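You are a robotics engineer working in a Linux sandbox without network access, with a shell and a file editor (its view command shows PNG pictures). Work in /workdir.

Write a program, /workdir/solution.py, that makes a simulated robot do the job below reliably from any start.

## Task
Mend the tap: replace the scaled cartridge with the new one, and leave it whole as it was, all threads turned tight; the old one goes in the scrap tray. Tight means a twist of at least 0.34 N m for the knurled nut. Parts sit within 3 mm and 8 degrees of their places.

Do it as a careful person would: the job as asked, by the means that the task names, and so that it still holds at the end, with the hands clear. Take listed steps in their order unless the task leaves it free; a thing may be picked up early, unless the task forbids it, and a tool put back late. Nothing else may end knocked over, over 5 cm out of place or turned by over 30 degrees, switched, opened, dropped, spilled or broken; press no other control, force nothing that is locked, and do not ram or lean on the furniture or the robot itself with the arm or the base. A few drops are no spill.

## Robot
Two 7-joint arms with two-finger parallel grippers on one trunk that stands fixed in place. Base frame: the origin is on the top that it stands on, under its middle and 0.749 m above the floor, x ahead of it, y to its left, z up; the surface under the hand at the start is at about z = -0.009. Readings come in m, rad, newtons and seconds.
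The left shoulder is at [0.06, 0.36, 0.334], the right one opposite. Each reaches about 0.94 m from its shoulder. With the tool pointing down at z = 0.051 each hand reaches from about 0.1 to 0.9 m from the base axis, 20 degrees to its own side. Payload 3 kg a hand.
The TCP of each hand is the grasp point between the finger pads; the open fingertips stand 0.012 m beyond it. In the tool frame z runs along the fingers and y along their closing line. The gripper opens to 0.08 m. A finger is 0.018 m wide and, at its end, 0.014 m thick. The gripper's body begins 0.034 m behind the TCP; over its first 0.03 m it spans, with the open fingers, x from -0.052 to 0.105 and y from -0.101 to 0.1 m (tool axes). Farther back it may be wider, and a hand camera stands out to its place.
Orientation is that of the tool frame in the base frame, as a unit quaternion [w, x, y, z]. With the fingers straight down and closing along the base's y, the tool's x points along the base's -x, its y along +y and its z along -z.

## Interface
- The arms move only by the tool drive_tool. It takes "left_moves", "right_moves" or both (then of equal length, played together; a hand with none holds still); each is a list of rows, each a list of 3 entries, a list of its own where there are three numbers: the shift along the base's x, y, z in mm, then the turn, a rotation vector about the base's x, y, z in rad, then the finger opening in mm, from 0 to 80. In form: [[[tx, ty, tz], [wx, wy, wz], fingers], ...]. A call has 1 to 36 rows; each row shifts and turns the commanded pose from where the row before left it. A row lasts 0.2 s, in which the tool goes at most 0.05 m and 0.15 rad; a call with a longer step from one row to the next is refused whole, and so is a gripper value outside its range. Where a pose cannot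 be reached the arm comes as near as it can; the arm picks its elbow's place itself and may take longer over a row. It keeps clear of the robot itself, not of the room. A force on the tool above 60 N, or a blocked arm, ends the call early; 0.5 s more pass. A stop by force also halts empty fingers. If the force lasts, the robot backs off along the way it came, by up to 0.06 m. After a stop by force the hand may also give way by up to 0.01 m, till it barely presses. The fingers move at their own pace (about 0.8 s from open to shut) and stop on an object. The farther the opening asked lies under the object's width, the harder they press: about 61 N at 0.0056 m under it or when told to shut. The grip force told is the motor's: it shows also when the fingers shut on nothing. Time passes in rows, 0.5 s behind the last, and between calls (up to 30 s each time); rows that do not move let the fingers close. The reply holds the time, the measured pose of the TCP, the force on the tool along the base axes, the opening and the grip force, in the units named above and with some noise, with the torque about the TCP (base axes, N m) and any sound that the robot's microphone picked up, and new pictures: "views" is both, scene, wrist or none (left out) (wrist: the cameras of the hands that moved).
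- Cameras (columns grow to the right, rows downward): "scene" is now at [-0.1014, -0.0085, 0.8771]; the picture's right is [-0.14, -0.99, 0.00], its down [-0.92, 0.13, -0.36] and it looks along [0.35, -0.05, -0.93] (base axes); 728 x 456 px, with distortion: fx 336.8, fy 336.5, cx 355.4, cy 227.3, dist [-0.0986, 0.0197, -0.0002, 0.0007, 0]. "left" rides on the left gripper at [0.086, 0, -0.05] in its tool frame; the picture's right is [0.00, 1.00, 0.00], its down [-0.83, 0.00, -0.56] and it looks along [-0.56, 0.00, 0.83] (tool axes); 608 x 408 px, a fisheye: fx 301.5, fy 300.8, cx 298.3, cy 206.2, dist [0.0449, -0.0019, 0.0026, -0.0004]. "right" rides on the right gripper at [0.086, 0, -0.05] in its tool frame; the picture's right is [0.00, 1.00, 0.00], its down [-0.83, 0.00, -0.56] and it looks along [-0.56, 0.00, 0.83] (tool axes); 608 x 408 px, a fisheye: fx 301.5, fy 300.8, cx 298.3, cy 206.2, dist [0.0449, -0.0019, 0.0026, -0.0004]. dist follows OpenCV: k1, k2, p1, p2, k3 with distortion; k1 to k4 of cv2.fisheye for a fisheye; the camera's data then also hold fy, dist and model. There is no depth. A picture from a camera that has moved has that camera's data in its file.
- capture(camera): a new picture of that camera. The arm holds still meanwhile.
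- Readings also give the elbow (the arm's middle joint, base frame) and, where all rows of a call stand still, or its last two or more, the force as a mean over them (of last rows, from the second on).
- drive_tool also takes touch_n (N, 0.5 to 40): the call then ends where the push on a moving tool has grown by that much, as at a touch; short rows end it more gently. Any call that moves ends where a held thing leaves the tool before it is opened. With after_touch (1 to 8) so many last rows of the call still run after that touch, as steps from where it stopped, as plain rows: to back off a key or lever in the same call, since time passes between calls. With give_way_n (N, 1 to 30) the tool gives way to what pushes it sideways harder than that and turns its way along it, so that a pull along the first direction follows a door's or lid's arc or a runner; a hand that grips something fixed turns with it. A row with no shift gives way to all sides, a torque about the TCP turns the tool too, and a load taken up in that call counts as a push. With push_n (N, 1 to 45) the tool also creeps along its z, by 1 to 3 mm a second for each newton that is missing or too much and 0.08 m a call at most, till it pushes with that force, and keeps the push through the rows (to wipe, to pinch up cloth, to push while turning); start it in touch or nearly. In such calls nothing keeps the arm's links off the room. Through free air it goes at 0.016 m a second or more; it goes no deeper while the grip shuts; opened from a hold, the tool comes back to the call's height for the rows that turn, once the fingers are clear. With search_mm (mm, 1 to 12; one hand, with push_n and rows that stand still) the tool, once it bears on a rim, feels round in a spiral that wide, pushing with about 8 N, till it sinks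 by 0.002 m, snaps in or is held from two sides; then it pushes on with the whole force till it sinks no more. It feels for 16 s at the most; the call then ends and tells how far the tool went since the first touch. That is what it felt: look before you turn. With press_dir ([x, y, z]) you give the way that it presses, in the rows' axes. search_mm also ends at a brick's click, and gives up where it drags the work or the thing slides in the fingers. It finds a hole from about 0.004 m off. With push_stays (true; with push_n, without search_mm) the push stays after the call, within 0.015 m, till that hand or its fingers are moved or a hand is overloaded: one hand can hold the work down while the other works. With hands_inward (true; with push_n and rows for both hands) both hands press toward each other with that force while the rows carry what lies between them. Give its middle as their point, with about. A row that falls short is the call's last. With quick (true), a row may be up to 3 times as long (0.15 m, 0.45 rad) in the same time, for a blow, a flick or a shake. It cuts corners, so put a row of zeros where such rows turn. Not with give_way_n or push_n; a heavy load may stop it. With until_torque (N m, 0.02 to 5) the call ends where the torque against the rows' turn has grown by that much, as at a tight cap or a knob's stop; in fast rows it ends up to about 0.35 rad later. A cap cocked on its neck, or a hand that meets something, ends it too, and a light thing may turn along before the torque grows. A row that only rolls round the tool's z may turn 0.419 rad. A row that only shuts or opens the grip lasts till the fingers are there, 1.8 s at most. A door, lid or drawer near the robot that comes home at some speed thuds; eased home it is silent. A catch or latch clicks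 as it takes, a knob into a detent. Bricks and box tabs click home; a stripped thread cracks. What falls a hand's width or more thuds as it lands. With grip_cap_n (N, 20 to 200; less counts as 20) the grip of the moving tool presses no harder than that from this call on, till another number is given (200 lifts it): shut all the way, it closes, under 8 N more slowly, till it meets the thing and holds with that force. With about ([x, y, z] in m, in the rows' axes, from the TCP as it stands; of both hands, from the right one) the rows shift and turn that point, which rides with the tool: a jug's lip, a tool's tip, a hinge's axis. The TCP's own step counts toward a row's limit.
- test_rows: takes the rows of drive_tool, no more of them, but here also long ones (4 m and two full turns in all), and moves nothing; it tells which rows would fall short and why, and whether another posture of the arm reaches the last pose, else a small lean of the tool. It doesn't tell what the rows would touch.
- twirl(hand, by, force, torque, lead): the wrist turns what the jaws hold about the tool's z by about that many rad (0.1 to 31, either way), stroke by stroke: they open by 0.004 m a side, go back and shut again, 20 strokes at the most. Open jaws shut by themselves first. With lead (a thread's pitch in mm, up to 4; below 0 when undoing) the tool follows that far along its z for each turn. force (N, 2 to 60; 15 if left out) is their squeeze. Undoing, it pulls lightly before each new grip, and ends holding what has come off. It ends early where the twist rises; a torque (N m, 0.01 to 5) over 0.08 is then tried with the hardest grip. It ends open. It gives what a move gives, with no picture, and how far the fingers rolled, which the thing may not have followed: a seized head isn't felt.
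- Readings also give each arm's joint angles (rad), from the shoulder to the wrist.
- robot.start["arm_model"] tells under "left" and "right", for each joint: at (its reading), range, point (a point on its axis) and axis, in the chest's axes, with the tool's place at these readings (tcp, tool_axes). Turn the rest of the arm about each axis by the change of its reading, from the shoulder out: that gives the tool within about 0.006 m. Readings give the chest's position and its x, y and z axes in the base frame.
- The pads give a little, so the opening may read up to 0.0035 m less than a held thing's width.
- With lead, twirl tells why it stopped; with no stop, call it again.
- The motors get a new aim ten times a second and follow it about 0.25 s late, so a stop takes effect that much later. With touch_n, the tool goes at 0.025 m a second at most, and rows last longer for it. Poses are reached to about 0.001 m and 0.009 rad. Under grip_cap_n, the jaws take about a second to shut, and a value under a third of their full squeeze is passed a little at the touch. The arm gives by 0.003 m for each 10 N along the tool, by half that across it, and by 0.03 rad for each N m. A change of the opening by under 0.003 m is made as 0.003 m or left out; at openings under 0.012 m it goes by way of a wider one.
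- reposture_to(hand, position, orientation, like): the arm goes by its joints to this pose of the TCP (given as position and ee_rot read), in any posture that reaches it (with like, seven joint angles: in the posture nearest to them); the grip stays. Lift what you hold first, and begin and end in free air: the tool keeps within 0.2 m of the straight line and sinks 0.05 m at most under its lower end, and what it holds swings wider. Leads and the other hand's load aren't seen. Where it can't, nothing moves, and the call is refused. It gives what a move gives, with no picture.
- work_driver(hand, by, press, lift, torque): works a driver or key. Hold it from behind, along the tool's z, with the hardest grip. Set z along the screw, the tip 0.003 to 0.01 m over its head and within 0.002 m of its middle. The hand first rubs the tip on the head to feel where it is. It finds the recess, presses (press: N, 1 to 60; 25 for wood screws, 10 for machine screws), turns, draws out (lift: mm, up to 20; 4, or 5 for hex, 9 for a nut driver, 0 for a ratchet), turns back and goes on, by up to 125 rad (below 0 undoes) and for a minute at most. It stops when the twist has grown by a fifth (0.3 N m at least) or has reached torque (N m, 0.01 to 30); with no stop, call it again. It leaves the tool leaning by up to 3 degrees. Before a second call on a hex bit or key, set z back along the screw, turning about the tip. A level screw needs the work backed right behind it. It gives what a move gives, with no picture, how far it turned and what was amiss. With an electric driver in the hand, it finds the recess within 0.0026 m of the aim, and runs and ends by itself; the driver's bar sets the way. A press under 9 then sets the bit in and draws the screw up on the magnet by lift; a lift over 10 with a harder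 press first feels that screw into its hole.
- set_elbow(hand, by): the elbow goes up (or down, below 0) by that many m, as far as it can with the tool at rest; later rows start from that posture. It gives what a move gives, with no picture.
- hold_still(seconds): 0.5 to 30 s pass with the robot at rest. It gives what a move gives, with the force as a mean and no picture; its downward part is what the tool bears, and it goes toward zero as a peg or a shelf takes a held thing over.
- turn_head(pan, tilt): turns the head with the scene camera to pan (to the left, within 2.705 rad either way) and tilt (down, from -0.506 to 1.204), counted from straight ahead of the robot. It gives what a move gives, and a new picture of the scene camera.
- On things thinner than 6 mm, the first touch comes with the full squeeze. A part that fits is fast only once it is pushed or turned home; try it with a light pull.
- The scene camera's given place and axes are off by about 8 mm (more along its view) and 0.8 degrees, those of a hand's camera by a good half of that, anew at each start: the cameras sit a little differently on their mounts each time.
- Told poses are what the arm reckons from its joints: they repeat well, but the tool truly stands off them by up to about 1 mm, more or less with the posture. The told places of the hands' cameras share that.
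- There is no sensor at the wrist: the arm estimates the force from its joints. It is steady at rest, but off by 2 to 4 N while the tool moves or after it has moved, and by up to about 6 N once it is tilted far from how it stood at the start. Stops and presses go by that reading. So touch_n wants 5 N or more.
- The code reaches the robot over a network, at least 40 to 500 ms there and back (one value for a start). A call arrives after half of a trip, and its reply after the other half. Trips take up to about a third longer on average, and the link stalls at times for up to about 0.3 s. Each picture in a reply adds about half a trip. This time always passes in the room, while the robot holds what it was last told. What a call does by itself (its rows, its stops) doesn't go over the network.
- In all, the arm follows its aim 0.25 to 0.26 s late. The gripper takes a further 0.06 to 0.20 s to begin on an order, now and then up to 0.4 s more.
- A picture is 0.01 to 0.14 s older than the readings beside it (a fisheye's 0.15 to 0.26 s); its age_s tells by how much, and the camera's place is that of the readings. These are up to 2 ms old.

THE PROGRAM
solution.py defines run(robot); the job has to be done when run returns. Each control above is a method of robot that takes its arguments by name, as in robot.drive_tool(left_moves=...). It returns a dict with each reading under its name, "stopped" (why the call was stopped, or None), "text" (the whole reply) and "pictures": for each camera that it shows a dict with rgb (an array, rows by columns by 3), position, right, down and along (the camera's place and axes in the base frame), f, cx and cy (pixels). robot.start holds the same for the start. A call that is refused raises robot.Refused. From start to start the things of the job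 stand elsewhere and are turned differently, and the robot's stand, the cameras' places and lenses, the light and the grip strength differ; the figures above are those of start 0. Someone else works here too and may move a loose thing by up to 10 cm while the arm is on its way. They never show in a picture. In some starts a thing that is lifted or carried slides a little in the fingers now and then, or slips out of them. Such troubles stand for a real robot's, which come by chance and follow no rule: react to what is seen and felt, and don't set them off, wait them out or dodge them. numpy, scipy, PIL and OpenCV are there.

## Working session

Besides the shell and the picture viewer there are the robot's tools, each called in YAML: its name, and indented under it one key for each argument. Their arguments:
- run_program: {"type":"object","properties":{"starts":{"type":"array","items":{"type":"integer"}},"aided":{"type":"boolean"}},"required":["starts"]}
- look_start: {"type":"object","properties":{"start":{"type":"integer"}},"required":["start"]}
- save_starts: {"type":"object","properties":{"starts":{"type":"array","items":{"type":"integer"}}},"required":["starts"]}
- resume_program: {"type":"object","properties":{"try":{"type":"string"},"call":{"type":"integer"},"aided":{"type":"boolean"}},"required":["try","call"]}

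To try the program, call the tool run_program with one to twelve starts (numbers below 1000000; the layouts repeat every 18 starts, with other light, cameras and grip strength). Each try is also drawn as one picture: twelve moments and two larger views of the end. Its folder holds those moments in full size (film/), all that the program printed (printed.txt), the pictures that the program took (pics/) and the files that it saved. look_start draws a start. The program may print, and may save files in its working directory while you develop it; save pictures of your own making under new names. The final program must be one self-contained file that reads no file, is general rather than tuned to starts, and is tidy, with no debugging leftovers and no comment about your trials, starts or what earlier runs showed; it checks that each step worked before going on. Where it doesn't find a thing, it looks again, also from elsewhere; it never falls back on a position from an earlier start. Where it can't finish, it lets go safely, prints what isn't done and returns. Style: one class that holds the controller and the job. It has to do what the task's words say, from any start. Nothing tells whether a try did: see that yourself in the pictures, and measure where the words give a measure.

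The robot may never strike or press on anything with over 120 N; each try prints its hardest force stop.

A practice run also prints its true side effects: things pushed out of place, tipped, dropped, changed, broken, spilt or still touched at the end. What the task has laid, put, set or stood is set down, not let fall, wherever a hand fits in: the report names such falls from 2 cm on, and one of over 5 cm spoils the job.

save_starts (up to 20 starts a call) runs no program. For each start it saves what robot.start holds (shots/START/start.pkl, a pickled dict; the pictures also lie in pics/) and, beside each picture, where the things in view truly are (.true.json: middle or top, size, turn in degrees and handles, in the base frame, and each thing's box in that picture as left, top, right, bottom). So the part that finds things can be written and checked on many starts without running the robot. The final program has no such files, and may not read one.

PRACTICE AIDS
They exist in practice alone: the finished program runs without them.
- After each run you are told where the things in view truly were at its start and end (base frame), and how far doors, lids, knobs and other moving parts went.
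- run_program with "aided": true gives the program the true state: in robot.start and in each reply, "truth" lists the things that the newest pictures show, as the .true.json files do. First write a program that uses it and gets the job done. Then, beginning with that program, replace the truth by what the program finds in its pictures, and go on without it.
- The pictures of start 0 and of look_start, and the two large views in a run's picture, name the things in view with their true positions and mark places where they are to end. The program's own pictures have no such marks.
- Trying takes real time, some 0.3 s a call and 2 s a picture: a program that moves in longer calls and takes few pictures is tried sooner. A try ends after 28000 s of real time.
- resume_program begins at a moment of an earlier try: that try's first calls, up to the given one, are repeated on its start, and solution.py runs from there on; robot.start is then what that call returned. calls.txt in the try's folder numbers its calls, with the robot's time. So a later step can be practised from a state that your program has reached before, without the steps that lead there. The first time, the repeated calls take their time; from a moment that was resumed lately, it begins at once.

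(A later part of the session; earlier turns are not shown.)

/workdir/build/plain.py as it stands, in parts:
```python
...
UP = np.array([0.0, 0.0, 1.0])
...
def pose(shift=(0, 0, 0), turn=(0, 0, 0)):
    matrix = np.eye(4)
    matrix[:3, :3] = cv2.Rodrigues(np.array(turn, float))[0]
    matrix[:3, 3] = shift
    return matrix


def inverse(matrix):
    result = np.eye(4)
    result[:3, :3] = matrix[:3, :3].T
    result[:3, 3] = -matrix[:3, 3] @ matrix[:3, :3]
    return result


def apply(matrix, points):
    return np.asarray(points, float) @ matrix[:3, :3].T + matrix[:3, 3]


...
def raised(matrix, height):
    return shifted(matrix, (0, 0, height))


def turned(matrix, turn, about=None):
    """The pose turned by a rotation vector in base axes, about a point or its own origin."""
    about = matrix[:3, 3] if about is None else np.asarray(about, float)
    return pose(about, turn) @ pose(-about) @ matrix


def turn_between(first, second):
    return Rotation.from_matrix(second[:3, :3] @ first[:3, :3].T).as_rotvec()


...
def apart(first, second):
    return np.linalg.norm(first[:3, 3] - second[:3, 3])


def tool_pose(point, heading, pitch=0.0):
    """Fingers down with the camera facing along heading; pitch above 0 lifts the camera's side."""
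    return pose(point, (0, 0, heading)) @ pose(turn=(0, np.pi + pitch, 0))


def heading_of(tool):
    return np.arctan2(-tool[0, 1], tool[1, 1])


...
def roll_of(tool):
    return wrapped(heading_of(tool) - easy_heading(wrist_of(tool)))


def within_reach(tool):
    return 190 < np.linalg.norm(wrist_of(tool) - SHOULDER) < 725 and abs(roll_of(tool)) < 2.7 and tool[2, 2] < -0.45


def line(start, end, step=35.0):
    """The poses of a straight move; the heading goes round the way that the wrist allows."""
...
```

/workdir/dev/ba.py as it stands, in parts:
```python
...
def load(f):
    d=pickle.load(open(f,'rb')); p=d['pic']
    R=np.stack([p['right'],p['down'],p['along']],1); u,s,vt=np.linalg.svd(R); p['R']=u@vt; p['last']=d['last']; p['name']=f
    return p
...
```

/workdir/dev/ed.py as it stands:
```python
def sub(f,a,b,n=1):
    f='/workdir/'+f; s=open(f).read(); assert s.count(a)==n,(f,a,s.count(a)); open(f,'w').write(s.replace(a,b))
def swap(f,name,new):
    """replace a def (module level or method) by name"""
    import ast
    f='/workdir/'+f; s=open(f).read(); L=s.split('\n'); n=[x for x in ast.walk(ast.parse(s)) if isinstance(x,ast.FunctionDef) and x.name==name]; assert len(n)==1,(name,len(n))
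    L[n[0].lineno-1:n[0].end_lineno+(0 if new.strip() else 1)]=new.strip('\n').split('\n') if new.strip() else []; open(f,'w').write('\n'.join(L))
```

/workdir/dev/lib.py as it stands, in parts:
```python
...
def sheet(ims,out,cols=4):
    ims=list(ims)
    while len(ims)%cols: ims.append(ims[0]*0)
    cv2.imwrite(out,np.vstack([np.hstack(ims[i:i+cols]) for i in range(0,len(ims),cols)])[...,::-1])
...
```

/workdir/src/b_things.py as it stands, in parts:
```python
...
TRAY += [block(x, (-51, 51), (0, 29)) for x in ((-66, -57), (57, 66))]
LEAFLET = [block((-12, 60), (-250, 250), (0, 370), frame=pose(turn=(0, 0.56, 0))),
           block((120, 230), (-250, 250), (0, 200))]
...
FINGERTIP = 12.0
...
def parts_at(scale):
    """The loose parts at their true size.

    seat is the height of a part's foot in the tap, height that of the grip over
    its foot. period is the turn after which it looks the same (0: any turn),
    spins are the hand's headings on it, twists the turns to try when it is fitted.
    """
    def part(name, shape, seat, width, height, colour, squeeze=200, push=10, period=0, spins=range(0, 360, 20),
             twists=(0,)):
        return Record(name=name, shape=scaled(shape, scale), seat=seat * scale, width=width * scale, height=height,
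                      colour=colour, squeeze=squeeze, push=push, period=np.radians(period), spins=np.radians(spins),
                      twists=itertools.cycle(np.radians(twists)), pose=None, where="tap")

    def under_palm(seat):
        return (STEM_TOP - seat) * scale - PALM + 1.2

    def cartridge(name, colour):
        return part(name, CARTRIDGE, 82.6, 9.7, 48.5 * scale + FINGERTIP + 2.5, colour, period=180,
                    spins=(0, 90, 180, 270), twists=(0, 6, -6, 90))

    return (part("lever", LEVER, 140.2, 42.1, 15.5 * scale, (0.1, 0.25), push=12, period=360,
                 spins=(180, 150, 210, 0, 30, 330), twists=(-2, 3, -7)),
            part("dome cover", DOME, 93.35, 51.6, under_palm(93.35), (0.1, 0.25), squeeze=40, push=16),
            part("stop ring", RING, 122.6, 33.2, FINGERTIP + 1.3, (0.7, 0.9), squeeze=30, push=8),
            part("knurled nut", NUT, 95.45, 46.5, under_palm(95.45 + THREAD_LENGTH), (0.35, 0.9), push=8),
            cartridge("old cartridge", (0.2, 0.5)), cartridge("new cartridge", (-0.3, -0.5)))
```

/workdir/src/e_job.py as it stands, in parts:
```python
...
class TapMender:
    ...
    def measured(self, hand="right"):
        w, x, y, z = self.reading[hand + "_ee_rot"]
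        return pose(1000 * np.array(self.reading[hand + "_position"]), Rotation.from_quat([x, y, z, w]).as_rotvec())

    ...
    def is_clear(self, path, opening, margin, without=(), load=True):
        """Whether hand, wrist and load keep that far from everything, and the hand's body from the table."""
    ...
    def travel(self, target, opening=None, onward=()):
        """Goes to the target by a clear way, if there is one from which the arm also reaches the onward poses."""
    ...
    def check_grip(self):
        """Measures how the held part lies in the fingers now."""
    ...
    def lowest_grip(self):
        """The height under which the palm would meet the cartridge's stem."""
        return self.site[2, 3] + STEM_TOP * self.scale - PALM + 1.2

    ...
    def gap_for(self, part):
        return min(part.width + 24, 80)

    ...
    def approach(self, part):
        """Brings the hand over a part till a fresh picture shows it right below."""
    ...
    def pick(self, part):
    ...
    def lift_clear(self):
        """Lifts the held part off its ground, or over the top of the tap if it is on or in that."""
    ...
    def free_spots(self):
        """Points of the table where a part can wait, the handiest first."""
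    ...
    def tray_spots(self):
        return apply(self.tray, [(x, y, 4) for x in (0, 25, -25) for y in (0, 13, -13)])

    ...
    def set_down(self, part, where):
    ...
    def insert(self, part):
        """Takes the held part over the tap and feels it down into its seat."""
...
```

```bash
cd /workdir && sed -n 1,300p src/e_job.py
```

```text
# ---------------------------------------------------------------- the job

class TapMender:
    """Works with the right hand. A step that goes wrong raises RuntimeError and is tried again."""

    def __init__(self, robot):
        self.robot = robot
        self.reading = robot.start
        self.opening = 80.0
        self.mount = CAMERA_MOUNT
        self.sightings = []
        self.site = self.tray = self.leaflet = self.scene = self.room = None
        self.scale = 1.12
        self.parts = parts_at(self.scale)
        self.lever, self.dome, self.ring, self.nut, self.old, self.new = self.parts
        self.held = self.in_hand = None

    def work(self):
        steps = [("find and measure the tap", self.survey),
                 ("take the lever off", lambda: self.bring(self.lever, "table")),
                 ("take the dome cover off", lambda: self.bring(self.dome, "table")),
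                 ("measure the open tap", self.measure_open_tap),
                 ("take the stop ring off", lambda: self.bring(self.ring, "table")),
                 ("take the knurled nut off", lambda: self.bring(self.nut, "table")),
                 ("put the old cartridge in the scrap tray", lambda: self.bring(self.old, "tray")),
                 ("put the new cartridge in", lambda: self.bring(self.new, "tap")),
                 ("screw the knurled nut tight", lambda: self.bring(self.nut, "tap")),
                 ("put the stop ring on", lambda: self.bring(self.ring, "tap")),
                 ("press the dome cover on", lambda: self.bring(self.dome, "tap")),
                 ("put the lever on", lambda: self.bring(self.lever, "tap"))]
        try:
            while steps:
                steps[0][1]()
                print("Done:", steps.pop(0)[0])
        except (RuntimeError, self.robot.Refused) as trouble:
            print(f"Giving up: {trouble}. Not done:", "; ".join(name for name, _ in steps))
        try:
            self.withdraw()
        except (RuntimeError, self.robot.Refused) as trouble:
            print(f"Not done: take the hand clear ({trouble})")

    # ------------------------------------------------------------ moving

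    def measured(self, hand="right"):
        w, x, y, z = self.reading[hand + "_ee_rot"]
        return pose(1000 * np.array(self.reading[hand + "_position"]), Rotation.from_quat([x, y, z, w]).as_rotvec())

    def width(self):
        return 1000 * self.reading["right_gripper_width"]

    def drive(self, rows, **options):
        """Plays the rows and tells whether they ran to their end."""
        complete = True
        while rows and complete:
            self.reading = self.robot.drive_tool(right_moves=rows[:36], **options)
            self.opening, rows = rows[:36][-1][2], rows[36:]
            complete = not self.reading["stopped"] and "out of reach" not in self.reading["text"]
        if self.held:
            part = self.held
            part.pose = self.measured() @ self.in_hand
            if self.width() < 0.85 * part.width - 3:
                self.held, part.where = None, "lost"
                raise RuntimeError(f"the {part.name} slipped out of the fingers")
        return complete

    def move(self, target, step=35.0, **options):
        return self.drive(rows_of(line(self.measured(), target, step), self.opening), **options)

    def rise(self, height):
        if height > 0 and not self.move(raised(self.measured(), height), 12):
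            raise RuntimeError("the hand was stopped on its way up")

    def set_fingers(self, opening, **options):
        self.drive(screw_rows(0, 0, opening), **options)

    def lower(self, target, beyond=0.0, step=3.0):
        """Goes down till it touches, at most so far beyond the target; gives the height left over the target."""
        gap = np.inf
        for _ in range(3):
            self.move(raised(target, -beyond), step, touch_n=6)
            before, gap = gap, self.measured()[2, 3] - target[2, 3]
            if gap < 1.5 or gap > before - 0.5:
                break
        return gap

    def obstacles(self, without=()):
        """All that stands round the hand, as one shape in the base frame."""
        things = [(scaled(BOARD + BODY, self.scale), self.site), (TRAY, self.tray), (LEAFLET, self.leaflet)]
        things += [(part.shape, part.pose) for part in self.parts
                   if part.where not in ("hand", "lost") and not any(part is other for other in without)]
        return ROBOT + [solid for shape, place in things if place is not None for solid in placed(shape, place)]

    def is_clear(self, path, opening, margin, without=(), load=True):
        """Whether hand, wrist and load keep that far from everything, and the hand's body from the table."""
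        shape, body = self.obstacles(without), skin(HAND, 14)
        tips = skin(fingers(opening) + (placed(self.held.shape, self.in_hand) if self.held and load else []))
        for tool in path:
            wrist = wrist_of(tool)
            forearm = wrist + np.outer([0, 60, 120], unit((SHOULDER - wrist) * [1, 1, 0]) + 0.4 * UP)
            if (apply(tool, body)[:, 2].min() < self.site[2, 3] + 5
                    or distance(shape, apply(tool, np.r_[body, tips])).min() < margin
                    or distance(shape[len(ROBOT):], forearm).min() < 65):
                return False
        return True

    def can_follow(self, path):
        coarse = [path[index] for index in np.unique(np.linspace(0, len(path) - 1, 30).round().astype(int))]
        return "every row is in reach" in self.robot.test_rows(right_moves=rows_of(coarse, self.opening))["text"]

    def travel(self, target, opening=None, onward=()):
        """Goes to the target by a clear way, if there is one from which the arm also reaches the onward poses."""
        if not all(within_reach(tool) for tool in (target, *onward)):
            return False
        start, span = self.measured(), max(self.width(), opening or 0)
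        hub = tool_pose(self.site[:3, 3] + 280 * UP, easy_heading(self.site[:3, 3]))
        lifts = sorted(itertools.product((0, 40, 90, 150, 220), repeat=2), key=sum)
        for via in ([], [hub]):
            ways = ([raised(start, first), *via, raised(target, second)] for first, second in lifts)
            clear = (way for way in ways
                     if all(self.is_clear(line(a, b, 18)[1:], span, 13) for a, b in zip(way, way[1:] + [target])))
            for way in itertools.islice(clear, 2):
                path = path_through([start, *way, target])
                if self.can_follow([start] + path + path_through([target, *onward]) + [(target, *onward)[-1]]):
                    if not self.drive(rows_of(path, self.opening if opening is None else opening)):
                        raise RuntimeError("the arm was stopped on its way")
                    return True
        return False

    def park_left_arm(self):
        start = self.measured("left")
        stations = [start, tool_pose((350, 700, 450), 0.8), tool_pose((20, 820, 450), 1.6)]
        rows = rows_of(path_through(stations), 80)
        for index in range(0, len(rows), 36):
            self.reading = self.robot.drive_tool(left_moves=rows[index:index + 36])
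        if self.measured("left")[1, 3] < 600:
            raise RuntimeError("the left arm did not get out of the way")

    def withdraw(self):
        """Sets down what the hand still holds and takes the hand up, clear of everything."""
        if self.held:
            self.lift_clear()
            self.set_down(self.held, "table")
        self.set_fingers(80)
        self.rise(320 - self.measured()[2, 3])

    # ------------------------------------------------------------ looking

    def look(self):
        self.drive(screw_rows(0, 0, self.opening), views="wrist")
        view = view_of(self.reading["pictures"]["right"])
        view.tool = view.camera @ inverse(CAMERA_MOUNT)
        view.tool[:3, 3] = self.measured()[:3, 3]
        view.camera, view.opening = view.tool @ self.mount, self.width()
        view.usable[silhouette(view, placed(fingers(view.opening), view.tool), 2)] = 0
        return view

    def lookouts(self, near):
        """Views of the table from above, first round a point and then all over."""
        spots = sorted(itertools.product((260, 480), (-330, -80, 170)), key=lambda spot: np.hypot(*(spot - near[:2])))
        for spot, roll in itertools.product([near[:2], *spots], (-1.4, 0.9)):
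            point = np.array([*spot, 330.0])
            if any(self.travel(tool_pose(point - drop * UP, easy_heading(point) + roll, -0.4), 80) for drop in (90, 0)):
                yield self.look()

    def scene_views(self):
        """Views of the table by the head's camera, which turns for each further one."""
        yield view_of(self.robot.capture(camera="scene")["pictures"]["scene"])
        for pan, tilt in ((0, 1.1), (0.4, 1.0), (-0.4, 1.0)):
            self.reading = self.robot.turn_head(pan=pan, tilt=tilt)
            yield view_of(self.reading["pictures"]["scene"])

    def survey(self):
        """Finds the things roughly from the head, then measures the tap with the hand's camera."""
        self.park_left_arm()
        whole = BOARD + BODY + placed(DOME, pose((0, 0, 93.35))) + placed(LEVER, pose((0, 0, 140.2), (0, 0.04, 0)))
        for self.scene in self.scene_views():
            board, self.leaflet = find_board(table_map(self.scene, 15)), find_leaflet(table_map(self.scene, -5))
            if board is not None and self.leaflet is not None:
                break
        else:
            raise RuntimeError("the tap and its leaflet are not to be seen")
        places = [board @ pose((0, 0, -5), (0, 0, yaw)) @ pose((-10, 0, 0)) for yaw in np.radians(range(0, 360, 4))]
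        _, rough = match(self.scene, scaled(whole, 1.04), places, [(40, 0, 0), (0, 40, 0)])
        self.place_tap(rough, self.scale)
        self.measure_whole_tap(whole)
        seen, _ = fit_pose([self.scene], scaled(whole, self.scale), raised(rough, self.site[2, 3] - rough[2, 3]),
                           (8, 8, 0.1, 0.001, 0.001, 0.05))
        self.scene.camera = shifted(self.scene.camera, self.site[:3, 3] - seen[:3, 3])
        self.map_table()

    def place_tap(self, site, scale):
        self.site, self.scale = site, scale
        for part, sized in zip(self.parts, parts_at(scale)):
            part.shape, part.seat, part.width, part.height = sized.shape, sized.seat, sized.width, sized.height
            if part.where == "tap" and part is not self.new:
                part.pose = raised(site, part.seat)

    def views_of_tap(self, height, rolls):
        for roll in rolls:
            point = self.site[:3, 3] + (175 * self.scale + height) * UP
            if self.travel(tool_pose(point, easy_heading(point) + roll), 80):
                yield self.look()

    def refine_tap(self, reaches):
        self.mount, site, scale, support = calibrate(self.sightings, self.mount, self.site, self.scale, reaches)
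        self.place_tap(site, scale)
        if support < 0.35:
            raise RuntimeError("the tap's edges don't show where they should")

    def measure_whole_tap(self, whole):
        for view in self.views_of_tap(70, (-1.7, -0.8, 0.6)):
            places = [turned(self.site, (yaw + flip) * UP) for yaw in np.radians(range(-8, 9, 2)) for flip in (0, np.pi)]
            score, site, scale = max(((*match(view, scaled(whole, scale), places, [(32, 0, 0), (0, 32, 0)]), scale)
                                      for scale in np.arange(0.93, 1.18, 0.03)), key=lambda entry: entry[0])
            if score > 0.3:
                break
        else:
            raise RuntimeError("the hand's camera does not find the tap")
        self.place_tap(site, scale)
        for view in itertools.chain([view], self.views_of_tap(45, (-0.9, 0.3, 1.4))):
            self.sightings.append((view, whole))
            self.refine_tap((9, 5, 3, 2))

    def measure_open_tap(self):
        """Measures again, now that the matt parts show the tap's axis."""
        stack = [solid for part in (self.old, self.nut, self.ring) for solid in placed(part.shape, pose(part.seat * UP))]
        shape = BOARD + BODY + scaled(stack, 1 / self.scale)
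        self.sightings += [(view, shape) for view in self.views_of_tap(18, (-1.6, 1.5))]
        self.refine_tap((4, 2.5, 2))

    def map_table(self):
        """Notes where leaflet, tray and new cartridge stand, and how much room there is at each spot."""
        table = table_map(self.scene, self.site[2, 3])
        leaflet = find_leaflet(table)
        self.leaflet = raised(self.leaflet if leaflet is None else leaflet, self.site[2, 3])
        self.room = MAP_STEP * cv2.distanceTransform(cv2.medianBlur(table.bare.astype(np.uint8), 3), cv2.DIST_L2, 5)
        self.spot_tray(self.scene)
        self.new.where = "lost"
        self.spot(self.new, self.scene)

    def spot_tray(self, view):
        rough = find_tray(table_map(view, self.site[2, 3] + 20))
        if rough is None:
            return False
        rough = raised(rough, self.site[2, 3])
        places = [turned(rough, yaw * UP) for yaw in np.radians(range(0, 180, 4))]
        self.tray = None
        covers = self.obstacles()
        _, self.tray = max((match(view, scaled(TRAY_RIM, size), places, [(20, 0, 0), (0, 20, 0)], covers)
                            for size in (0.97, 1.03)), key=lambda entry: entry[0])
        return True

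    def ground_at(self, point):
        """What lies under a point, and at what height."""
        table = self.site[2, 3]
        if distance(placed(scaled(BOARD[:1], self.scale), self.site), np.array([*point[:2], table + 9])) < 0:
            return "board", table + BOARD[0].high[2] * self.scale
        if self.tray is not None and distance(placed(TRAY_RIM, self.tray), np.array([*point[:2], table + 9])) < 0:
            return "tray", table + 4
        return "table", table

    def sight(self, part, view):
        """Looks for a part close to where it is thought to be, and notes where it is."""
        covers = self.obstacles([part])
        if part.where == "tap":
            _, place = match(view, part.shape, [part.pose], [7 * UP], covers)
            spread = (0.4, 0.4, 2, 0.02, 0.02, 0.03)
        else:
            yaws = np.arange(0, part.period, 0.1) if part.period else [0]
            _, place = match(view, part.shape, [turned(part.pose, yaw * UP) for yaw in yaws],
                             [(16, 0, 0), (0, 16, 0)], covers)
            spread = (3, 3, 0.3, 0.003, 0.003, 0.1 if part.period else 0.001)
        place, support = fit_pose([view], part.shape, place, spread, covers)
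        if support > 0.33:
            part.pose = place
        return support > 0.33

    def spot(self, part, view):
        """Looks for a lost part all over a view, and notes where it seems to be."""
        height = self.site[2, 3] + 15
        table, covers = table_map(view, height), self.obstacles([part])
        known = sample(silhouette(view, covers, 2).astype(np.float32), pixels_of(view, MAP + height * UP)) > 0.5
        likeness = np.exp(-((table.red - part.colour[0]) ** 2 + (table.warmth - part.colour[1]) ** 2) / 0.3 ** 2)
        odd = cv2.GaussianBlur((likeness * (table.seen & ~table.bare) * (1 - 0.85 * known)).astype(np.float32), (0, 0), 3)
        point = MAP.reshape(-1, 3)[odd.argmax()]
        if odd.max() < 0.1:
            return False
        where, ground = self.ground_at(point)
        yaws = np.arange(0, part.period, 0.2) if part.period else [0]
        _, part.pose = match(view, part.shape, [pose(point + ground * UP, yaw * UP) for yaw in yaws],
                             [(20, 0, 0), (0, 20, 0)], covers)
        part.where = where
        return True

    def search(self, part):
        near = (self.site if part.pose is None else part.pose)[:3, 3]
        if not any(self.spot(part, view) for view in self.lookouts(near)):
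            raise RuntimeError(f"the {part.name} is not to be seen")

    def check_grip(self):
```

```bash
cd /workdir && sed -n 300,560p src/e_job.py; cat dev/wrap.py dev/lib.py dev/ed.py
```

```text
    def check_grip(self):
        """Measures how the held part lies in the fingers now."""
        part, view = self.held, self.look()
        tool = view.tool
        start = tool @ self.in_hand
        places = [turned(start, angle * tool[:3, 1], tool[:3, 3]) for angle in np.radians(range(-24, 25, 3))]
        _, other = match(view, part.shape, places, [9 * tool[:3, 0], 9 * tool[:3, 2]])
        spread = (2, 0.3, 2, 0.005, 0.05, 0.03 if part is self.lever else 0.001)
        (kept, support), (slid, rival) = (fit_pose([view], part.shape, place, spread, frame=tool) for place in (start, other))
        self.in_hand = inverse(tool) @ (slid if rival > support + 0.03 else kept)

    # ------------------------------------------------------------ handling

    def bring(self, part, goal):
        """Takes a part from wherever it is to the table, the tray or its seat in the tap."""
        misses = 0
        for _ in range(10):
            try:
                if not self.held:
                    self.pick(part)
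                self.lift_clear()
                if goal == "tap" and self.in_hand[2, 2] < -0.97 and misses < 4:
                    misses += 1
                    self.insert(part)
                else:
                    misses = 0
                    self.set_down(part, "table" if goal == "tap" else goal)
                if part.where == goal:
                    return
            except RuntimeError as trouble:
                print(f"Trying again: {trouble}")
        raise RuntimeError(f"the {part.name} could not be brought to the {goal}")

    def lowest_grip(self):
        """The height under which the palm would meet the cartridge's stem."""
        return self.site[2, 3] + STEM_TOP * self.scale - PALM + 1.2

    def grips(self, part):
        """Poses of the tool that would hold the part where it is, the best first."""
        options = []
        for (rank, spin), pitch in itertools.product(enumerate(part.spins), (0, 0.35, -0.35, 0.7, -0.7)):
            dip = FINGERTIP * (np.cos(pitch) - 1) + 9 * abs(np.sin(pitch))
            tool = part.pose @ tool_pose((0, 0, part.height + dip), spin, pitch)
            if part.where == "tap":
                tool = tool_pose((*self.site[:2, 3], max(tool[2, 3], self.lowest_grip())), heading_of(tool))
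            if within_reach(tool) and not (pitch and part.where == "tap"):
                cost = 8 * abs(pitch) + abs(roll_of(tool) + 0.3) + (0.6 * rank if part is self.lever else 0)
                options.append((cost, tool))
        return [tool for _, tool in sorted(options, key=lambda option: option[0])]

    def gap_for(self, part):
        return min(part.width + 24, 80)

    def go_above(self, part):
        """Takes the open hand over a part and gives the pose in which to grip it."""
        stack = [other for other in self.parts if other.where == part.where == "tap"] or [part]
        for grip in self.grips(part):
            above = raised(grip, 62)
            if self.is_clear(line(grip, above, 15), self.gap_for(part), 4, stack):
                here = self.measured()
                if apart(here, above) < 6 and np.linalg.norm(turn_between(here, above)) < 0.12:
                    return grip, True
                if self.travel(above, self.gap_for(part), [grip]):
                    return grip, False
        raise RuntimeError(f"the hand can't get at the {part.name}")

    def approach(self, part):
        """Brings the hand over a part till a fresh picture shows it right below."""
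        seen = False
        for _ in range(8):
            if part.where == "lost":
                self.search(part)
            grip, there = self.go_above(part)
            if seen and there:
                return grip
            seen = self.sight(part, self.look())
            if not seen:
                part.where = "lost"
        raise RuntimeError(f"the {part.name} is not where it seemed to be")

    def pick(self, part):
        grip = self.approach(part)
        self.move(raised(grip, 48))
        if self.lower(grip, step=5) > 3:
            self.rise(50)
            raise RuntimeError(f"the hand met something on its way down to the {part.name}")
        self.set_fingers(0, grip_cap_n=part.squeeze)
        if abs(self.width() - part.width) > 3:
            self.set_fingers(self.gap_for(part))
            self.rise(50)
            raise RuntimeError(f"the fingers missed the {part.name}")
        place = part.pose
        if part is self.nut and part.where == "tap":
            place = self.unscrew()
        self.held, self.in_hand, part.where = part, inverse(self.measured()) @ place, "hand"

    def lift_clear(self):
        """Lifts the held part off its ground, or over the top of the tap if it is on or in that."""
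        foot = apply(self.measured() @ self.in_hand, skin(self.held.shape))
        level = self.ground_at(foot.mean(0))[1] + 30
        if np.hypot(*(foot.mean(0) - self.site[:3, 3])[:2]) < 50:
            has_stem = "tap" in (self.old.where, self.new.where)
            level = self.site[2, 3] + (STEM_TOP if has_stem else BODY[1].z1) * self.scale + 18
        self.rise(level - foot[:, 2].min())
        return level

    def let_go(self, where):
        """Opens the fingers and sees that the part stays behind."""
        part, self.held = self.held, None
        part.where = where
        if where != "tap":
            part.pose = pose((*part.pose[:2, 3], self.ground_at(part.pose[:3, 3])[1]), yaw_of(part.pose) * UP)
        self.set_fingers(self.gap_for(part))
        self.rise(14)
        seen = self.sight(part, self.look())
        self.rise(48)
        if not seen and not self.sight(part, self.look()):
            part.where = "lost"
            raise RuntimeError(f"the {part.name} is not where it was let go")

    def free_spots(self):
        """Points of the table where a part can wait, the handiest first."""
        points, room = MAP[::4, ::4].reshape(-1, 3) + self.site[2, 3] * UP, self.room[::4, ::4].ravel()
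        room = np.minimum(room + 10, distance(self.obstacles(), points + 5 * UP))
        reach, left = (np.hypot(*(points - SHOULDER * [1, side, 1])[:, :2].T) for side in (1, -1))
        usable = (room > 50) & (reach > 335) & (reach < 690) & (left > 280) & (points[:, 0] > 170) & (points[:, 0] < 580)
        cost = np.linalg.norm(points - self.site[:3, 3], axis=1) - 3 * np.minimum(room, 80)
        spots = []
        for point in points[usable][np.argsort(cost[usable])]:
            if all(np.linalg.norm(point - other) > 40 for other in spots):
                spots.append(point)
        return spots[:25]

    def tray_spots(self):
        return apply(self.tray, [(x, y, 4) for x in (0, 25, -25) for y in (0, 13, -13)])

    def carry_over(self, spots):
        """Takes the held part over the first of the spots where the hand fits; gives the pose it is to stand in."""
        for spot in spots:
            places = [pose(spot, yaw * UP) for yaw in np.radians(range(0, 360, 20))]
            for place in sorted(places, key=lambda place: abs(roll_of(place @ inverse(self.in_hand)) + 0.3)):
                tool = place @ inverse(self.in_hand)
                if (within_reach(tool) and self.is_clear(line(tool, raised(tool, 62), 20), self.gap_for(self.held), 10)
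                        and self.travel(raised(tool, 45), onward=[tool])):
                    return place
        raise RuntimeError(f"there is no place to set the {self.held.name} down")

    def set_down(self, part, where):
        place = self.carry_over(self.tray_spots() if where == "tray" else self.free_spots())
        self.check_grip()
        tool = place @ inverse(self.in_hand)
        self.move(raised(tool, 12), 12)
        if self.lower(tool, beyond=8) > 6:
            raise RuntimeError(f"something is in the way under the {part.name}")
        self.let_go(where)

    def insert(self, part):
        """Takes the held part over the tap and feels it down into its seat."""
        has_stem = "tap" in (self.old.where, self.new.where)
        lift = (STEM_TOP if has_stem else BODY[1].z1) * self.scale + 18 - part.seat
        twist = next(part.twists)
        yaws = np.arange(0, 6.2, part.period) if part.period else np.radians([0, 40, -40, 90, -90, 180])
        seats = [self.site @ pose(part.seat * UP, (yaw + twist) * UP) for yaw in yaws]
        for seat in sorted(seats, key=lambda seat: abs(roll_of(seat @ inverse(self.in_hand))) > 2):
            tool = seat @ inverse(self.in_hand)
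            if self.is_clear([tool], self.gap_for(part), 4, self.parts, False) and self.travel(raised(tool, lift), onward=[tool]):
                break
        else:
            raise RuntimeError(f"the hand can't bring the {part.name} to the tap in this grip")
        self.check_grip()
        landing = THREAD_LENGTH * self.scale if part is self.nut else 0
        tool = raised(seat, landing) @ inverse(self.in_hand)
        self.move(raised(tool, lift - landing - 12))
        gap = self.lower(tool, beyond=3)
        for _ in range(3):
            self.drive(screw_rows(0, 0, 0) * 3, push_n=part.push, search_mm=4, press_dir=[0, 0, -1])
            before, gap = gap, self.measured()[2, 3] - tool[2, 3]
            if gap < 2 or gap > before - 1:
                break
        if gap > 3:
            raise RuntimeError(f"the {part.name} stopped {gap:.0f} mm over its seat")
        if part is self.nut:
            self.tighten()
        self.let_go("tap")
        if part.pose[2, 3] > seat[2, 3] + 1.5:
            raise RuntimeError(f"the {part.name} is not down in its seat")

    # ------------------------------------------------------------ the nut

    def stroke(self):
        """The headings between which the hand can turn the nut without meeting anything."""
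        point = np.array([*self.site[:2, 3], self.lowest_grip()])
        headings = easy_heading(point) + np.linspace(-1.75, 1.75, 15)
        clear = [self.is_clear([tool_pose(point, heading)], 70, 8, self.parts, False) for heading in headings]
        runs = [[heading for heading, _ in run] for free, run in itertools.groupby(zip(headings, clear), lambda e: e[1]) if free]
        widest = max(runs, key=len, default=[])
        if len(widest) < 3:
            raise RuntimeError("there is no room to turn the nut")
        return widest[0], widest[-1]

    def regrip_nut(self, heading, height):
        """Lets the nut go, turns the hand to the heading and grips again; gives the torque read with open fingers."""
        gap = self.nut.width + 11
        tool = self.measured()
        grip = tool_pose((*self.site[:2, 3], self.lowest_grip() + height), heading)
        self.drive(screw_rows(0, 0, gap) + screw_rows(roll_of(grip) - roll_of(tool), grip[2, 3] - tool[2, 3] + 1, gap))
        self.move(grip)
        idle = self.reading["right_wrist_torque"][2]
        self.set_fingers(0, grip_cap_n=self.nut.squeeze)
        if abs(self.width() - self.nut.width) > 3:
            raise RuntimeError("the fingers missed the nut")
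        return idle

    def unscrew(self):
        """Turns the nut back, stroke by stroke, till it follows a light pull; gives its pose."""
        first, last = self.stroke()
        lead = THREAD_PITCH * (last - first) / (2 * np.pi)
        for _ in range(int(2.5 * THREAD_LENGTH / lead)):
            self.regrip_nut(first, 0)
            self.drive(screw_rows(last - first, lead, 0, 0.3))
            before = self.measured()[2, 3]
            self.drive(screw_rows(0, 3.5, 0))
            risen = self.measured()[2, 3] - before
            if risen > 2.5:
                return raised(self.site, self.nut.seat + THREAD_LENGTH * self.scale + risen)
            self.drive(screw_rows(0, -3.5, 0))
        self.set_fingers(self.gap_for(self.nut))
        raise RuntimeError("the nut does not come off")

    def tighten(self):
        """Turns the nut down, stroke by stroke, till it bears well over the twist asked for."""
        nut, self.held = self.held, None
        nut.where, nut.pose = "tap", raised(self.site, nut.seat)
        last, first = self.stroke()
        lead = THREAD_PITCH * (first - last) / (2 * np.pi)
        for count in range(int(2.5 * THREAD_LENGTH / lead)):
            idle = self.regrip_nut(first, max(THREAD_LENGTH - count * lead, lead))
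            rows = screw_rows(0, -1, 0) + screw_rows(last - first, -lead, 0, 0.12)
            if self.drive(rows, until_torque=0.55):
                self.drive(screw_rows(0, 1, 0))
                continue
            torques = []
            while len(torques) < 7 and max(torques, default=0) < 0.8:
                self.drive(screw_rows(-0.05, 0, 0))
                torques.append(self.reading["right_wrist_torque"][2] - idle)
            if max(torques) > 0.55:
                print(f"The nut bears {max(torques):.2f} N m")
                self.held, self.in_hand = nut, inverse(self.measured()) @ nut.pose
                return
        self.set_fingers(self.gap_for(nut))
        raise RuntimeError("the nut does not get tight")


def run(robot):
    TapMender(robot).work()


# ================= development logging (not part of the final program)
import pickle as _pk, time as _tm, traceback as _tb, sys as _sys
np.set_printoptions(precision=2, suppress=True, linewidth=200)
_S = Record(n=0, job=None, truth={}, fits=[], hook=None)
def _p6(T): return np.r_[T[:3, 3], np.degrees([yaw_of(T), lean_of(T)])].round(1).tolist()
class _Spy:
    def __init__(s, r): s._r = r; s.start = r.start; s.Refused = r.Refused
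    def __getattr__(s, name):
        f = getattr(s._r, name)
        def call(**kw):
            r = f(**kw)
            who = '>'.join(x.name for x in _tb.extract_stack() if hasattr(TapMender, x.name) and x.name not in ('work', 'drive', 'bring'))
            extra = [l[:150] for l in r['text'].split('\n') if l and not l.startswith(('left_', 'right_', 'chest', 'head', 'clock', 'truth', 'left joints', 'right joints', 'stops so far', 'picture', 'right:', 'scene:'))]
            extra = [e.split('; the commanded')[0].replace('(right hand)', '') for e in extra]
            if name == 'test_rows':
                if 'every row' not in r['text']: print('   test', who, extra)
            elif 'right_position' in r:
                w, x, y, z = r['right_ee_rot']; T = pose(1000 * np.array(r['right_position']), Rotation.from_quat([x, y, z, w]).as_rotvec())
                print('%6.1f %s %s h%.1f l%.1f F%s Tz%.2f w%.1f %s' % (r['clock'], who, T[:3, 3].round(1).tolist(), np.degrees(heading_of(T)), 180 - np.degrees(lean_of(T)), r['right_force'], r['right_wrist_torque'][2], 1000 * r['right_gripper_width'], extra or ''))
            if r.get('truth'): _S.truth = {t['name']: t for t in r['truth'] if isinstance(t, dict)}
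            _sys.stdout.flush()
            return r
        return call
_view_of, _fit_pose, _match, _calibrate, _look = view_of, fit_pose, match, calibrate, TapMender.look
def view_of(p):
    v = _view_of(p); v.n = _S.n; _S.n += 1
    if p['model'] != 'fisheye': _dump(v)
    return v
def _dump(v):
    j = _S.job
    st = {k: getattr(j, k) for k in ('mount', 'site', 'scale', 'tray', 'leaflet', 'in_hand', 'room')}
    st['parts'] = [(p.pose, p.where) for p in j.parts]
    who = [x.name for x in _tb.extract_stack() if hasattr(TapMender, x.name)]
    _pk.dump(dict(pic=v.lens, tool=getattr(v, 'tool', None), opening=getattr(v, 'opening', None), state=st, truth=_S.truth, who=who, part=getattr(_S, 'part', None)), open('v%03d.pkl' % v.n, 'wb'))
def _look2(s): v = _look(s); _dump(v); return v
TapMender.look = _look2
_NAMES = {'lever': 'tap lever', 'stop ring': 'scald stop ring', 'old cartridge': 'scaled cartridge'}
def _name(shape): return next((p.name for p in _S.job.parts if p.shape is shape), '?')
def match(view, shape, *a, **k):
    r = _match(view, shape, *a, **k); print('   match v%d %s %.2f %s' % (view.n, _name(shape), r[0], _p6(r[1]))); return r
def fit_pose(views, shape, start, spread, covers=(), **k):
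    r = _fit_pose(views, shape, start, spread, covers, **k); n = _name(shape); t = _S.truth.get(_NAMES.get(n, n))
    print('   fit v%d %s %.2f %s' % (views[0].n, n, r[1], _p6(r[0])), ('TRUE', t['centre'], t['foot_top_z'][0], t['yaw'], t['tilt']) if t else '')
    _S.fits.append((views[0].n, n, shape, r[0], r[1], views[0].camera)); _pk.dump(_S.fits, open('fits.pkl', 'wb')); return r
def calibrate(*a):
    r = _calibrate(*a); d = inverse(CAMERA_MOUNT) @ r[0]
    print('   CAL mount', r[0][:3, 3] - CAMERA_MOUNT[:3, 3], np.degrees(turn_between(pose(), d)), 'site', np.r_[r[1][:3, 3], np.degrees(yaw_of(r[1]))], 'scale %.4f support %.2f' % r[2:]); return r
_cg, _bring = TapMender.check_grip, TapMender.bring
def _cg2(s):
    a = s.in_hand; r = _cg(s); b = s.in_hand
    print('   GRIP %s moved %s turned %s' % (s.held.name, (b @ inverse(a))[:3, 3], np.degrees(turn_between(a, b)))); return r
TapMender.check_grip = _cg2
def _bring2(s, part, goal): _S.part = part.name; return _bring(s, part, goal)
TapMender.bring = _bring2
def run(robot):
    t = _tm.process_time(); _S.job = TapMender(_Spy(robot))
    (_S.hook or TapMender.work)(_S.job)
    print('cpu %.0f s, pictures %d' % (_tm.process_time() - t, _S.n))
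import sys,glob,pickle,json,time,os
exec(compile(''.join(open(f).read() for f in sorted(glob.glob('/workdir/src/*.py'))),'/workdir/build/plain.py','exec'))
np.set_printoptions(precision=2,suppress=True,linewidth=190)
def sheet(ims,out,cols=4):
    ims=list(ims)
    while len(ims)%cols: ims.append(ims[0]*0)
    cv2.imwrite(out,np.vstack([np.hstack(ims[i:i+cols]) for i in range(0,len(ims),cols)])[...,::-1])
def overlay(v,shape,T,covers=(),size=320,pad=14,text=''):
    P=visible_edges(v,shape,T,covers)[0]; p=pixels_of(v,apply(T,P)) if len(P) else np.array([[0,0],[608,408.]])
    c=(p.min(0)+p.max(0))/2; k=size/((p.max(0)-p.min(0)).max()+2*pad); k=-k if v.lens['model']=='fisheye' else k
    A=np.array([[k,0,size/2-k*c[0]],[0,k,size/2-k*c[1]]]); im=cv2.warpAffine(np.asarray(v.lens['rgb']),A,(size,size),flags=cv2.INTER_CUBIC)
    for q in p@A[:,:2].T+A[:,2]: cv2.circle(im,(int(q[0]*16),int(q[1]*16)),12,(0,255,0),-1,cv2.LINE_AA,4)
    cv2.putText(im,text,(2,12),0,0.42,(255,255,0),1,cv2.LINE_AA)
    return im
def P6(T): return np.r_[T[:3,3],np.degrees([yaw_of(T),lean_of(T)])]
def sub(f,a,b,n=1):
    f='/workdir/'+f; s=open(f).read(); assert s.count(a)==n,(f,a,s.count(a)); open(f,'w').write(s.replace(a,b))
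def swap(f,name,new):
    """replace a def (module level or method) by name"""
    import ast
    f='/workdir/'+f; s=open(f).read(); L=s.split('\n'); n=[x for x in ast.walk(ast.parse(s)) if isinstance(x,ast.FunctionDef) and x.name==name]; assert len(n)==1,(name,len(n))
    L[n[0].lineno-1:n[0].end_lineno+(0 if new.strip() else 1)]=new.strip('\n').split('\n') if new.strip() else []; open(f,'w').write('\n'.join(L))
```

```bash
cd /workdir && cat > /tmp/a.py <<'E'
exec(open('dev/lib.py').read())
ims=[]
for s in range(18):
    st=pickle.load(open(f'shots/{s}/start.pkl','rb'))
    im=np.asarray(st['pictures']['scene']['rgb'])[70:400,150:590].copy()
    cv2.putText(im,str(s),(4,22),0,0.8,(255,0,0),2); ims.append(cv2.resize(im,(320,240),interpolation=cv2.INTER_AREA))
sheet(ims,'pics/all.png',6)
E
python3 /tmp/a.py; python3 - <<'E'
import json,glob
for s in range(18):
    T={}
    for f in glob.glob(f'/workdir/shots/{s}/pics/*.true.json'):
        d=json.load(open(f))
        d=d if isinstance(d,list) else d.get('things',d)
        for t in d: T[t['name']]=t
    if s==0: print(T)
    print(s,{k[:12]:[round(1000*x) for x in (v.get('centre') or v.get('middle') or v.get('top'))]+[v.get('yaw')] for k,v in T.items() if k.startswith(('scrap','new','dome'))})
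E
```

```text
{'new cartridge': {'name': 'new cartridge', 'centre': [0.149, 0.172, 0.029], 'size': [0.034, 0.039, 0.077], 'yaw': -23.0, 'tilt': 0, 'foot_top_z': [-0.009, 0.068], 'box': [191, -150, 222, -135]}, 'tap lever': {'name': 'tap lever', 'centre': [0.199, 0.005, 0.146], 'size': [0.109, 0.042, 0.034], 'yaw': -85.0, 'tilt': 3, 'foot_top_z': [0.126, 0.166]}, 'dome cover': {'name': 'dome cover', 'centre': [0.195, 0.039, 0.106], 'size': [0.052, 0.052, 0.045], 'yaw': -85.0, 'tilt': 0, 'foot_top_z': [0.083, 0.128], 'box': [54, -123, 107, -88]}, 'scrap': {'name': 'scrap', 'top': [0.284, -0.26, -0.005], 'size': [0.123, 0.091], 'yaw': -102.0}, 'mixer tap leaflet': {'name': 'mixer tap leaflet', 'centre': [0.381, 0.116, 0.132], 'size': [0.446, 0.205, 0.282], 'yaw': -81.0, 'tilt': 0, 'foot_top_z': [-0.009, 0.273], 'box': [-62, -93, 407, 155]}}
0 {'new cartridg': [149, 172, 29, -23.0], 'dome cover': [195, 39, 106, -85.0], 'scrap': [284, -260, -5, -102.0]}
1 {'new cartridg': [193, 189, 29, 167.0], 'dome cover': [269, 82, 106, -99.0], 'scrap': [203, -190, -5, -98.0]}
2 {'new cartridg': [249, 232, 36, 142.0], 'dome cover': [231, 63, 120, -82.0], 'scrap': [221, -162, -2, -111.0], 'scrap tray': [221, -162, 8, -111.0]}
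3 {'new cartridg': [172, 89, 38, -75.0], 'dome cover': [269, 115, 116, -105.0], 'scrap': [159, -180, 2, -127.0]}
4 {'new cartridg': [85, 171, 32, 148.0], 'dome cover': [250, 151, 110, -82.0], 'scrap': [170, -88, -4, -115.0]}
5 {'new cartridg': [242, 225, 38, -68.0], 'dome cover': [253, 93, 118, -88.0], 'scrap': [265, -113, 1, -92.0], 'scrap tray': [265, -113, 11, -92.0]}
6 {'new cartridg': [105, 221, 37, -12.0], 'dome cover': [244, 48, 113, -85.0], 'scrap': [359, -157, 3, -101.0], 'scrap tray': [359, -157, 13, -101.0]}
7 {'new cartridg': [324, 289, 30, -94.0], 'dome cover': [255, 78, 111, -92.0], 'scrap': [167, -110, -6, -122.0]}
8 {'new cartridg': [112, 85, 37, 61.0], 'dome cover': [245, 8, 118, -105.0], 'scrap': [87, -159, 0, -76.0]}
9 {'new cartridg': [270, 258, 35, 139.0], 'dome cover': [252, 126, 114, -87.0], 'scrap': [233, -179, -1, -102.0]}
10 {'new cartridg': [280, 182, 36, 8.0], 'dome cover': [263, 71, 116, -80.0], 'scrap': [250, -212, 0, -51.0]}
11 {'new cartridg': [318, 234, 36, 9.0], 'dome cover': [230, 120, 114, -86.0], 'scrap': [209, -193, 1, -105.0]}
12 {'new cartridg': [196, 177, 34, 42.0], 'dome cover': [265, 34, 113, -91.0], 'scrap': [295, -147, -1, -68.0], 'scrap tray': [295, -147, 8, -68.0]}
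13 {'new cartridg': [353, -48, 35, 175.0], 'dome cover': [251, 12, 114, -94.0], 'scrap': [272, -143, -1, -97.0]}
14 {'new cartridg': [441, 164, 42, -113.0], 'dome cover': [271, 76, 127, -100.0], 'scrap': [298, -189, 3, -65.0], 'scrap tray': [298, -189, 13, -65.0]}
15 {'new cartridg': [277, 119, 40, -94.0], 'dome cover': [247, 6, 121, -96.0], 'scrap': [249, -196, 3, -69.0]}
16 {'new cartridg': [216, 104, 36, -27.0], 'dome cover': [251, -27, 119, -100.0], 'scrap': [258, -282, -2, -131.0]}
17 {'new cartridg': [321, -130, 38, -159.0], 'dome cover': [236, -33, 117, -99.0], 'scrap': [93, -150, 3, -95.0]}
```

View /workdir/pics/all.png

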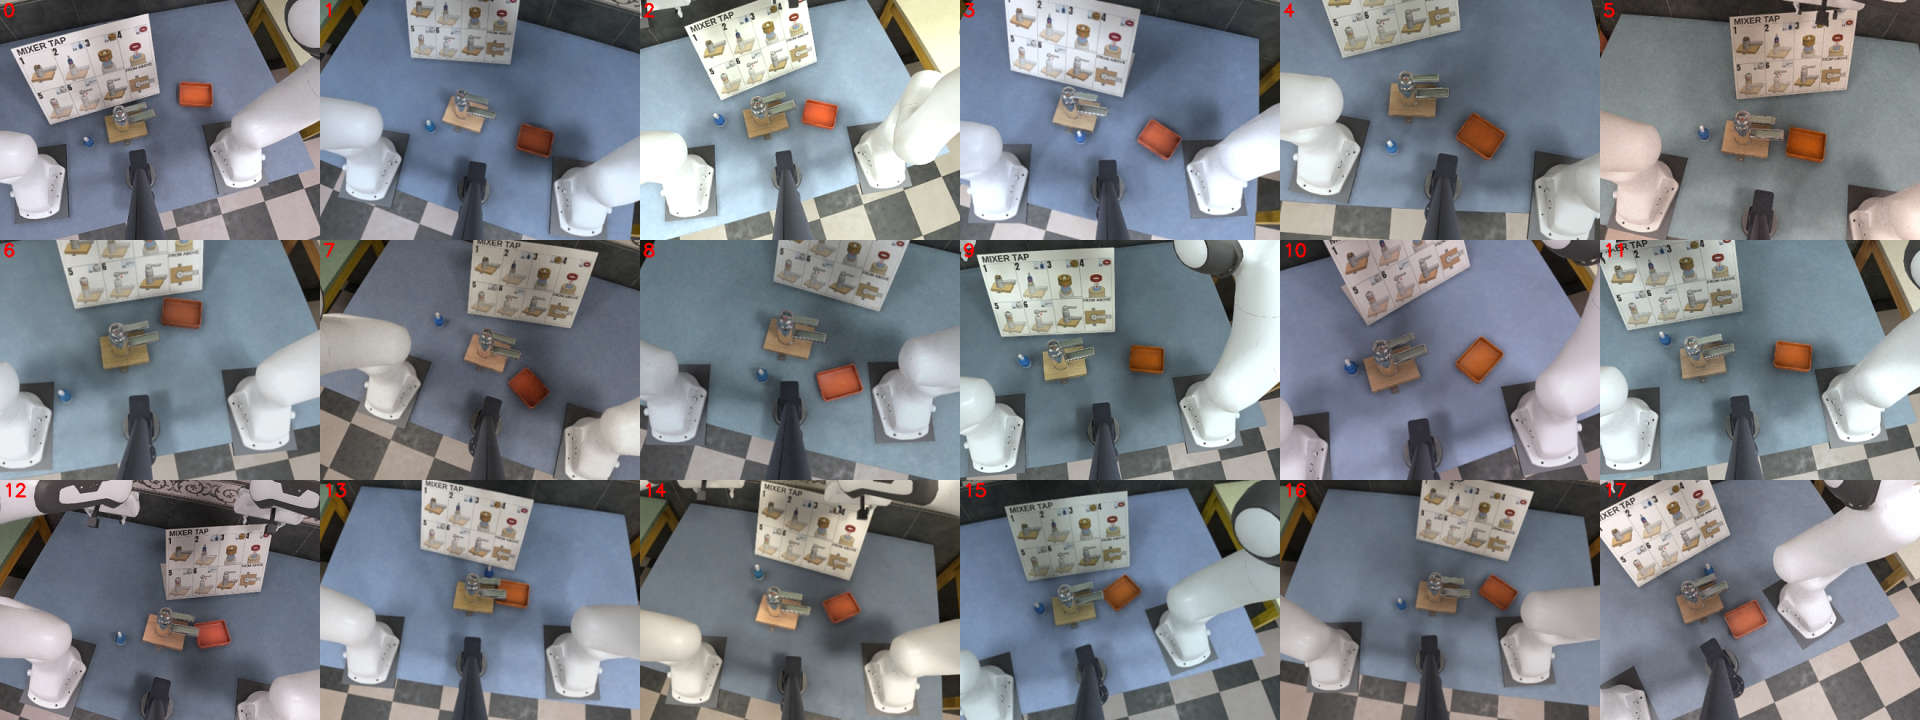

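```bash
cd /workdir && cat > /tmp/e.py <<'E'
exec(open('dev/ed.py').read())
f='src/e_job.py'
swap(f,'grips','''
    def grips(self, part):
        """Poses of the tool that would hold the part where it is, the best first."""
        options = []
        for (rank, spin), pitch in itertools.product(enumerate(part.spins), (0, 0.35, -0.35, 0.55, -0.55, 0.75, -0.75)):
            dip = FINGERTIP * (np.cos(pitch) - 1) + 9 * abs(np.sin(pitch))
            tool = part.pose @ tool_pose((0, 0, part.height + dip), spin, pitch)
            if part.where == "tap":
                tool = tool_pose((*self.site[:2, 3], max(tool[2, 3], self.lowest_grip())), heading_of(tool), pitch)
            if within_reach(tool) and (part.where != "tap" or part is self.old or not pitch):
                cost = 8 * abs(pitch) + abs(roll_of(tool) + 0.3) + (0.6 * rank if part is self.lever else 0)
                options.append((cost, tool))
        return [tool for _, tool in sorted(options, key=lambda option: option[0])]
''')
swap(f,'go_above','''
    def go_above(self, part, goal):
        """Takes the open hand over a part and gives the pose in which to grip it, if possible one that suits the goal."""
        stack = [other for other in self.parts if other.where == part.where == "tap"] or [part]
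        grips = self.grips(part)
        suited = (grip for grip in grips if any(True for _ in self.places(part, goal, inverse(grip) @ part.pose)))
        for grip in itertools.chain(suited, grips):
            above = raised(grip, 62)
            if self.is_clear(line(grip, above, 15), self.gap_for(part), 4, stack):
                here = self.measured()
                if apart(here, above) < 6 and np.linalg.norm(turn_between(here, above)) < 0.12:
                    return grip, True
                if self.travel(above, self.gap_for(part), [grip]):
                    return grip, False
        raise RuntimeError(f"the hand can't get at the {part.name}")
''')
sub(f,'def approach(self, part):','def approach(self, part, goal):')
sub(f,'self.go_above(part)','self.go_above(part, goal)')
sub(f,'def pick(self, part):','def pick(self, part, goal):')
sub(f,'self.approach(part)','self.approach(part, goal)')
sub(f,'self.pick(part)','self.pick(part, goal)')
swap(f,'tray_spots','''
    def places(self, part, goal, in_hand):
        """Poses at the goal in which the hand could leave the part from this grip, the best first."""
        def roll(place):
            return abs(roll_of(place @ inverse(in_hand)) + 0.3)

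        if goal == "tap":
            seats = [self.site @ pose(part.seat * UP, yaw * UP) for yaw in np.radians(part.seatings)]
            options = sorted((seat for seat in seats if roll(seat) < 2.2), key=roll) if in_hand[2, 2] < -0.97 else []
        else:
            spots = self.free_spots() if goal == "table" else apply(self.tray, TRAY_SPOTS)
            options = (place for spot in spots
                       for place in sorted((pose(spot, yaw * UP) for yaw in np.radians(range(0, 360, 20))), key=roll))
        for place in options:
            tool = place @ inverse(in_hand)
            margin, without = (4, self.parts) if goal == "tap" else (10, [part])
            if within_reach(tool) and within_reach(raised(tool, 62)) and self.is_clear(
                    line(tool, raised(tool, 62), 20), self.gap_for(part), margin, without, False):
                yield place
''')
swap(f,'carry_over','''
    def carry_over(self, goal, height):
        """Takes the held part that high over a place at the goal; gives the pose it is to stand in."""
        for place in self.places(self.held, goal, self.in_hand):
            tool = place @ inverse(self.in_hand)
            if self.travel(raised(tool, height), onward=[tool]):
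                return place
        raise RuntimeError(f"the hand can't bring the {self.held.name} to the {goal} in this grip")
''')
sub(f,'''place = self.carry_over(self.tray_spots() if where == "tray" else self.free_spots())''','''place = self.carry_over(where, 45)''')
s=open(f).read()
a=s.index('        twist = next(part.twists)'); b=s.index('        self.check_grip()\n        landing')
s=s[:a]+'        seat = turned(self.carry_over("tap", lift), next(part.twists) * UP)\n'+s[b:]
open(f,'w').write(s)
swap(f,'bring','''
    def bring(self, part, goal):
        """Takes a part from wherever it is to the table, the tray or its seat in the tap."""
        misses = 0
        for _ in range(12):
            try:
                if not self.held:
                    misses = 0
                    self.pick(part, goal)
                self.lift_clear()
                misses += 1
                if misses > 4 or not any(True for _ in self.places(part, goal, self.in_hand)):
                    self.set_down(part, "table")
                elif goal == "tap":
                    self.insert(part)
                else:
                    self.set_down(part, goal)
                if part.where == goal:
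                    return
            except RuntimeError as trouble:
                print(f"Trying again: {trouble}")
        raise RuntimeError(f"the {part.name} could not be brought to the {goal}")
''')
g='src/b_things.py'
sub(g,'LEAFLET = [','TRAY_SPOTS = [(x, y, 4) for x in (0, 25, -25) for y in (0, 13, -13)]\nLEAFLET = [')
sub(g,'''             twists=(0,)):''','''             seatings=(0,), twists=(0,)):''')
sub(g,'''twists=itertools.cycle''','''seatings=seatings, twists=itertools.cycle''')
sub(g,'''spins=(0, 90, 180, 270), twists''','''spins=(0, 90, 180, 270), seatings=(0, 180), twists''')
sub(g,'''(0.35, 0.9), push=8),''','''(0.35, 0.9), push=8,
                 seatings=range(0, 360, 20)),''')
E
python3 /tmp/e.py && ./mk
```

```text
1159 build/plain.py
```

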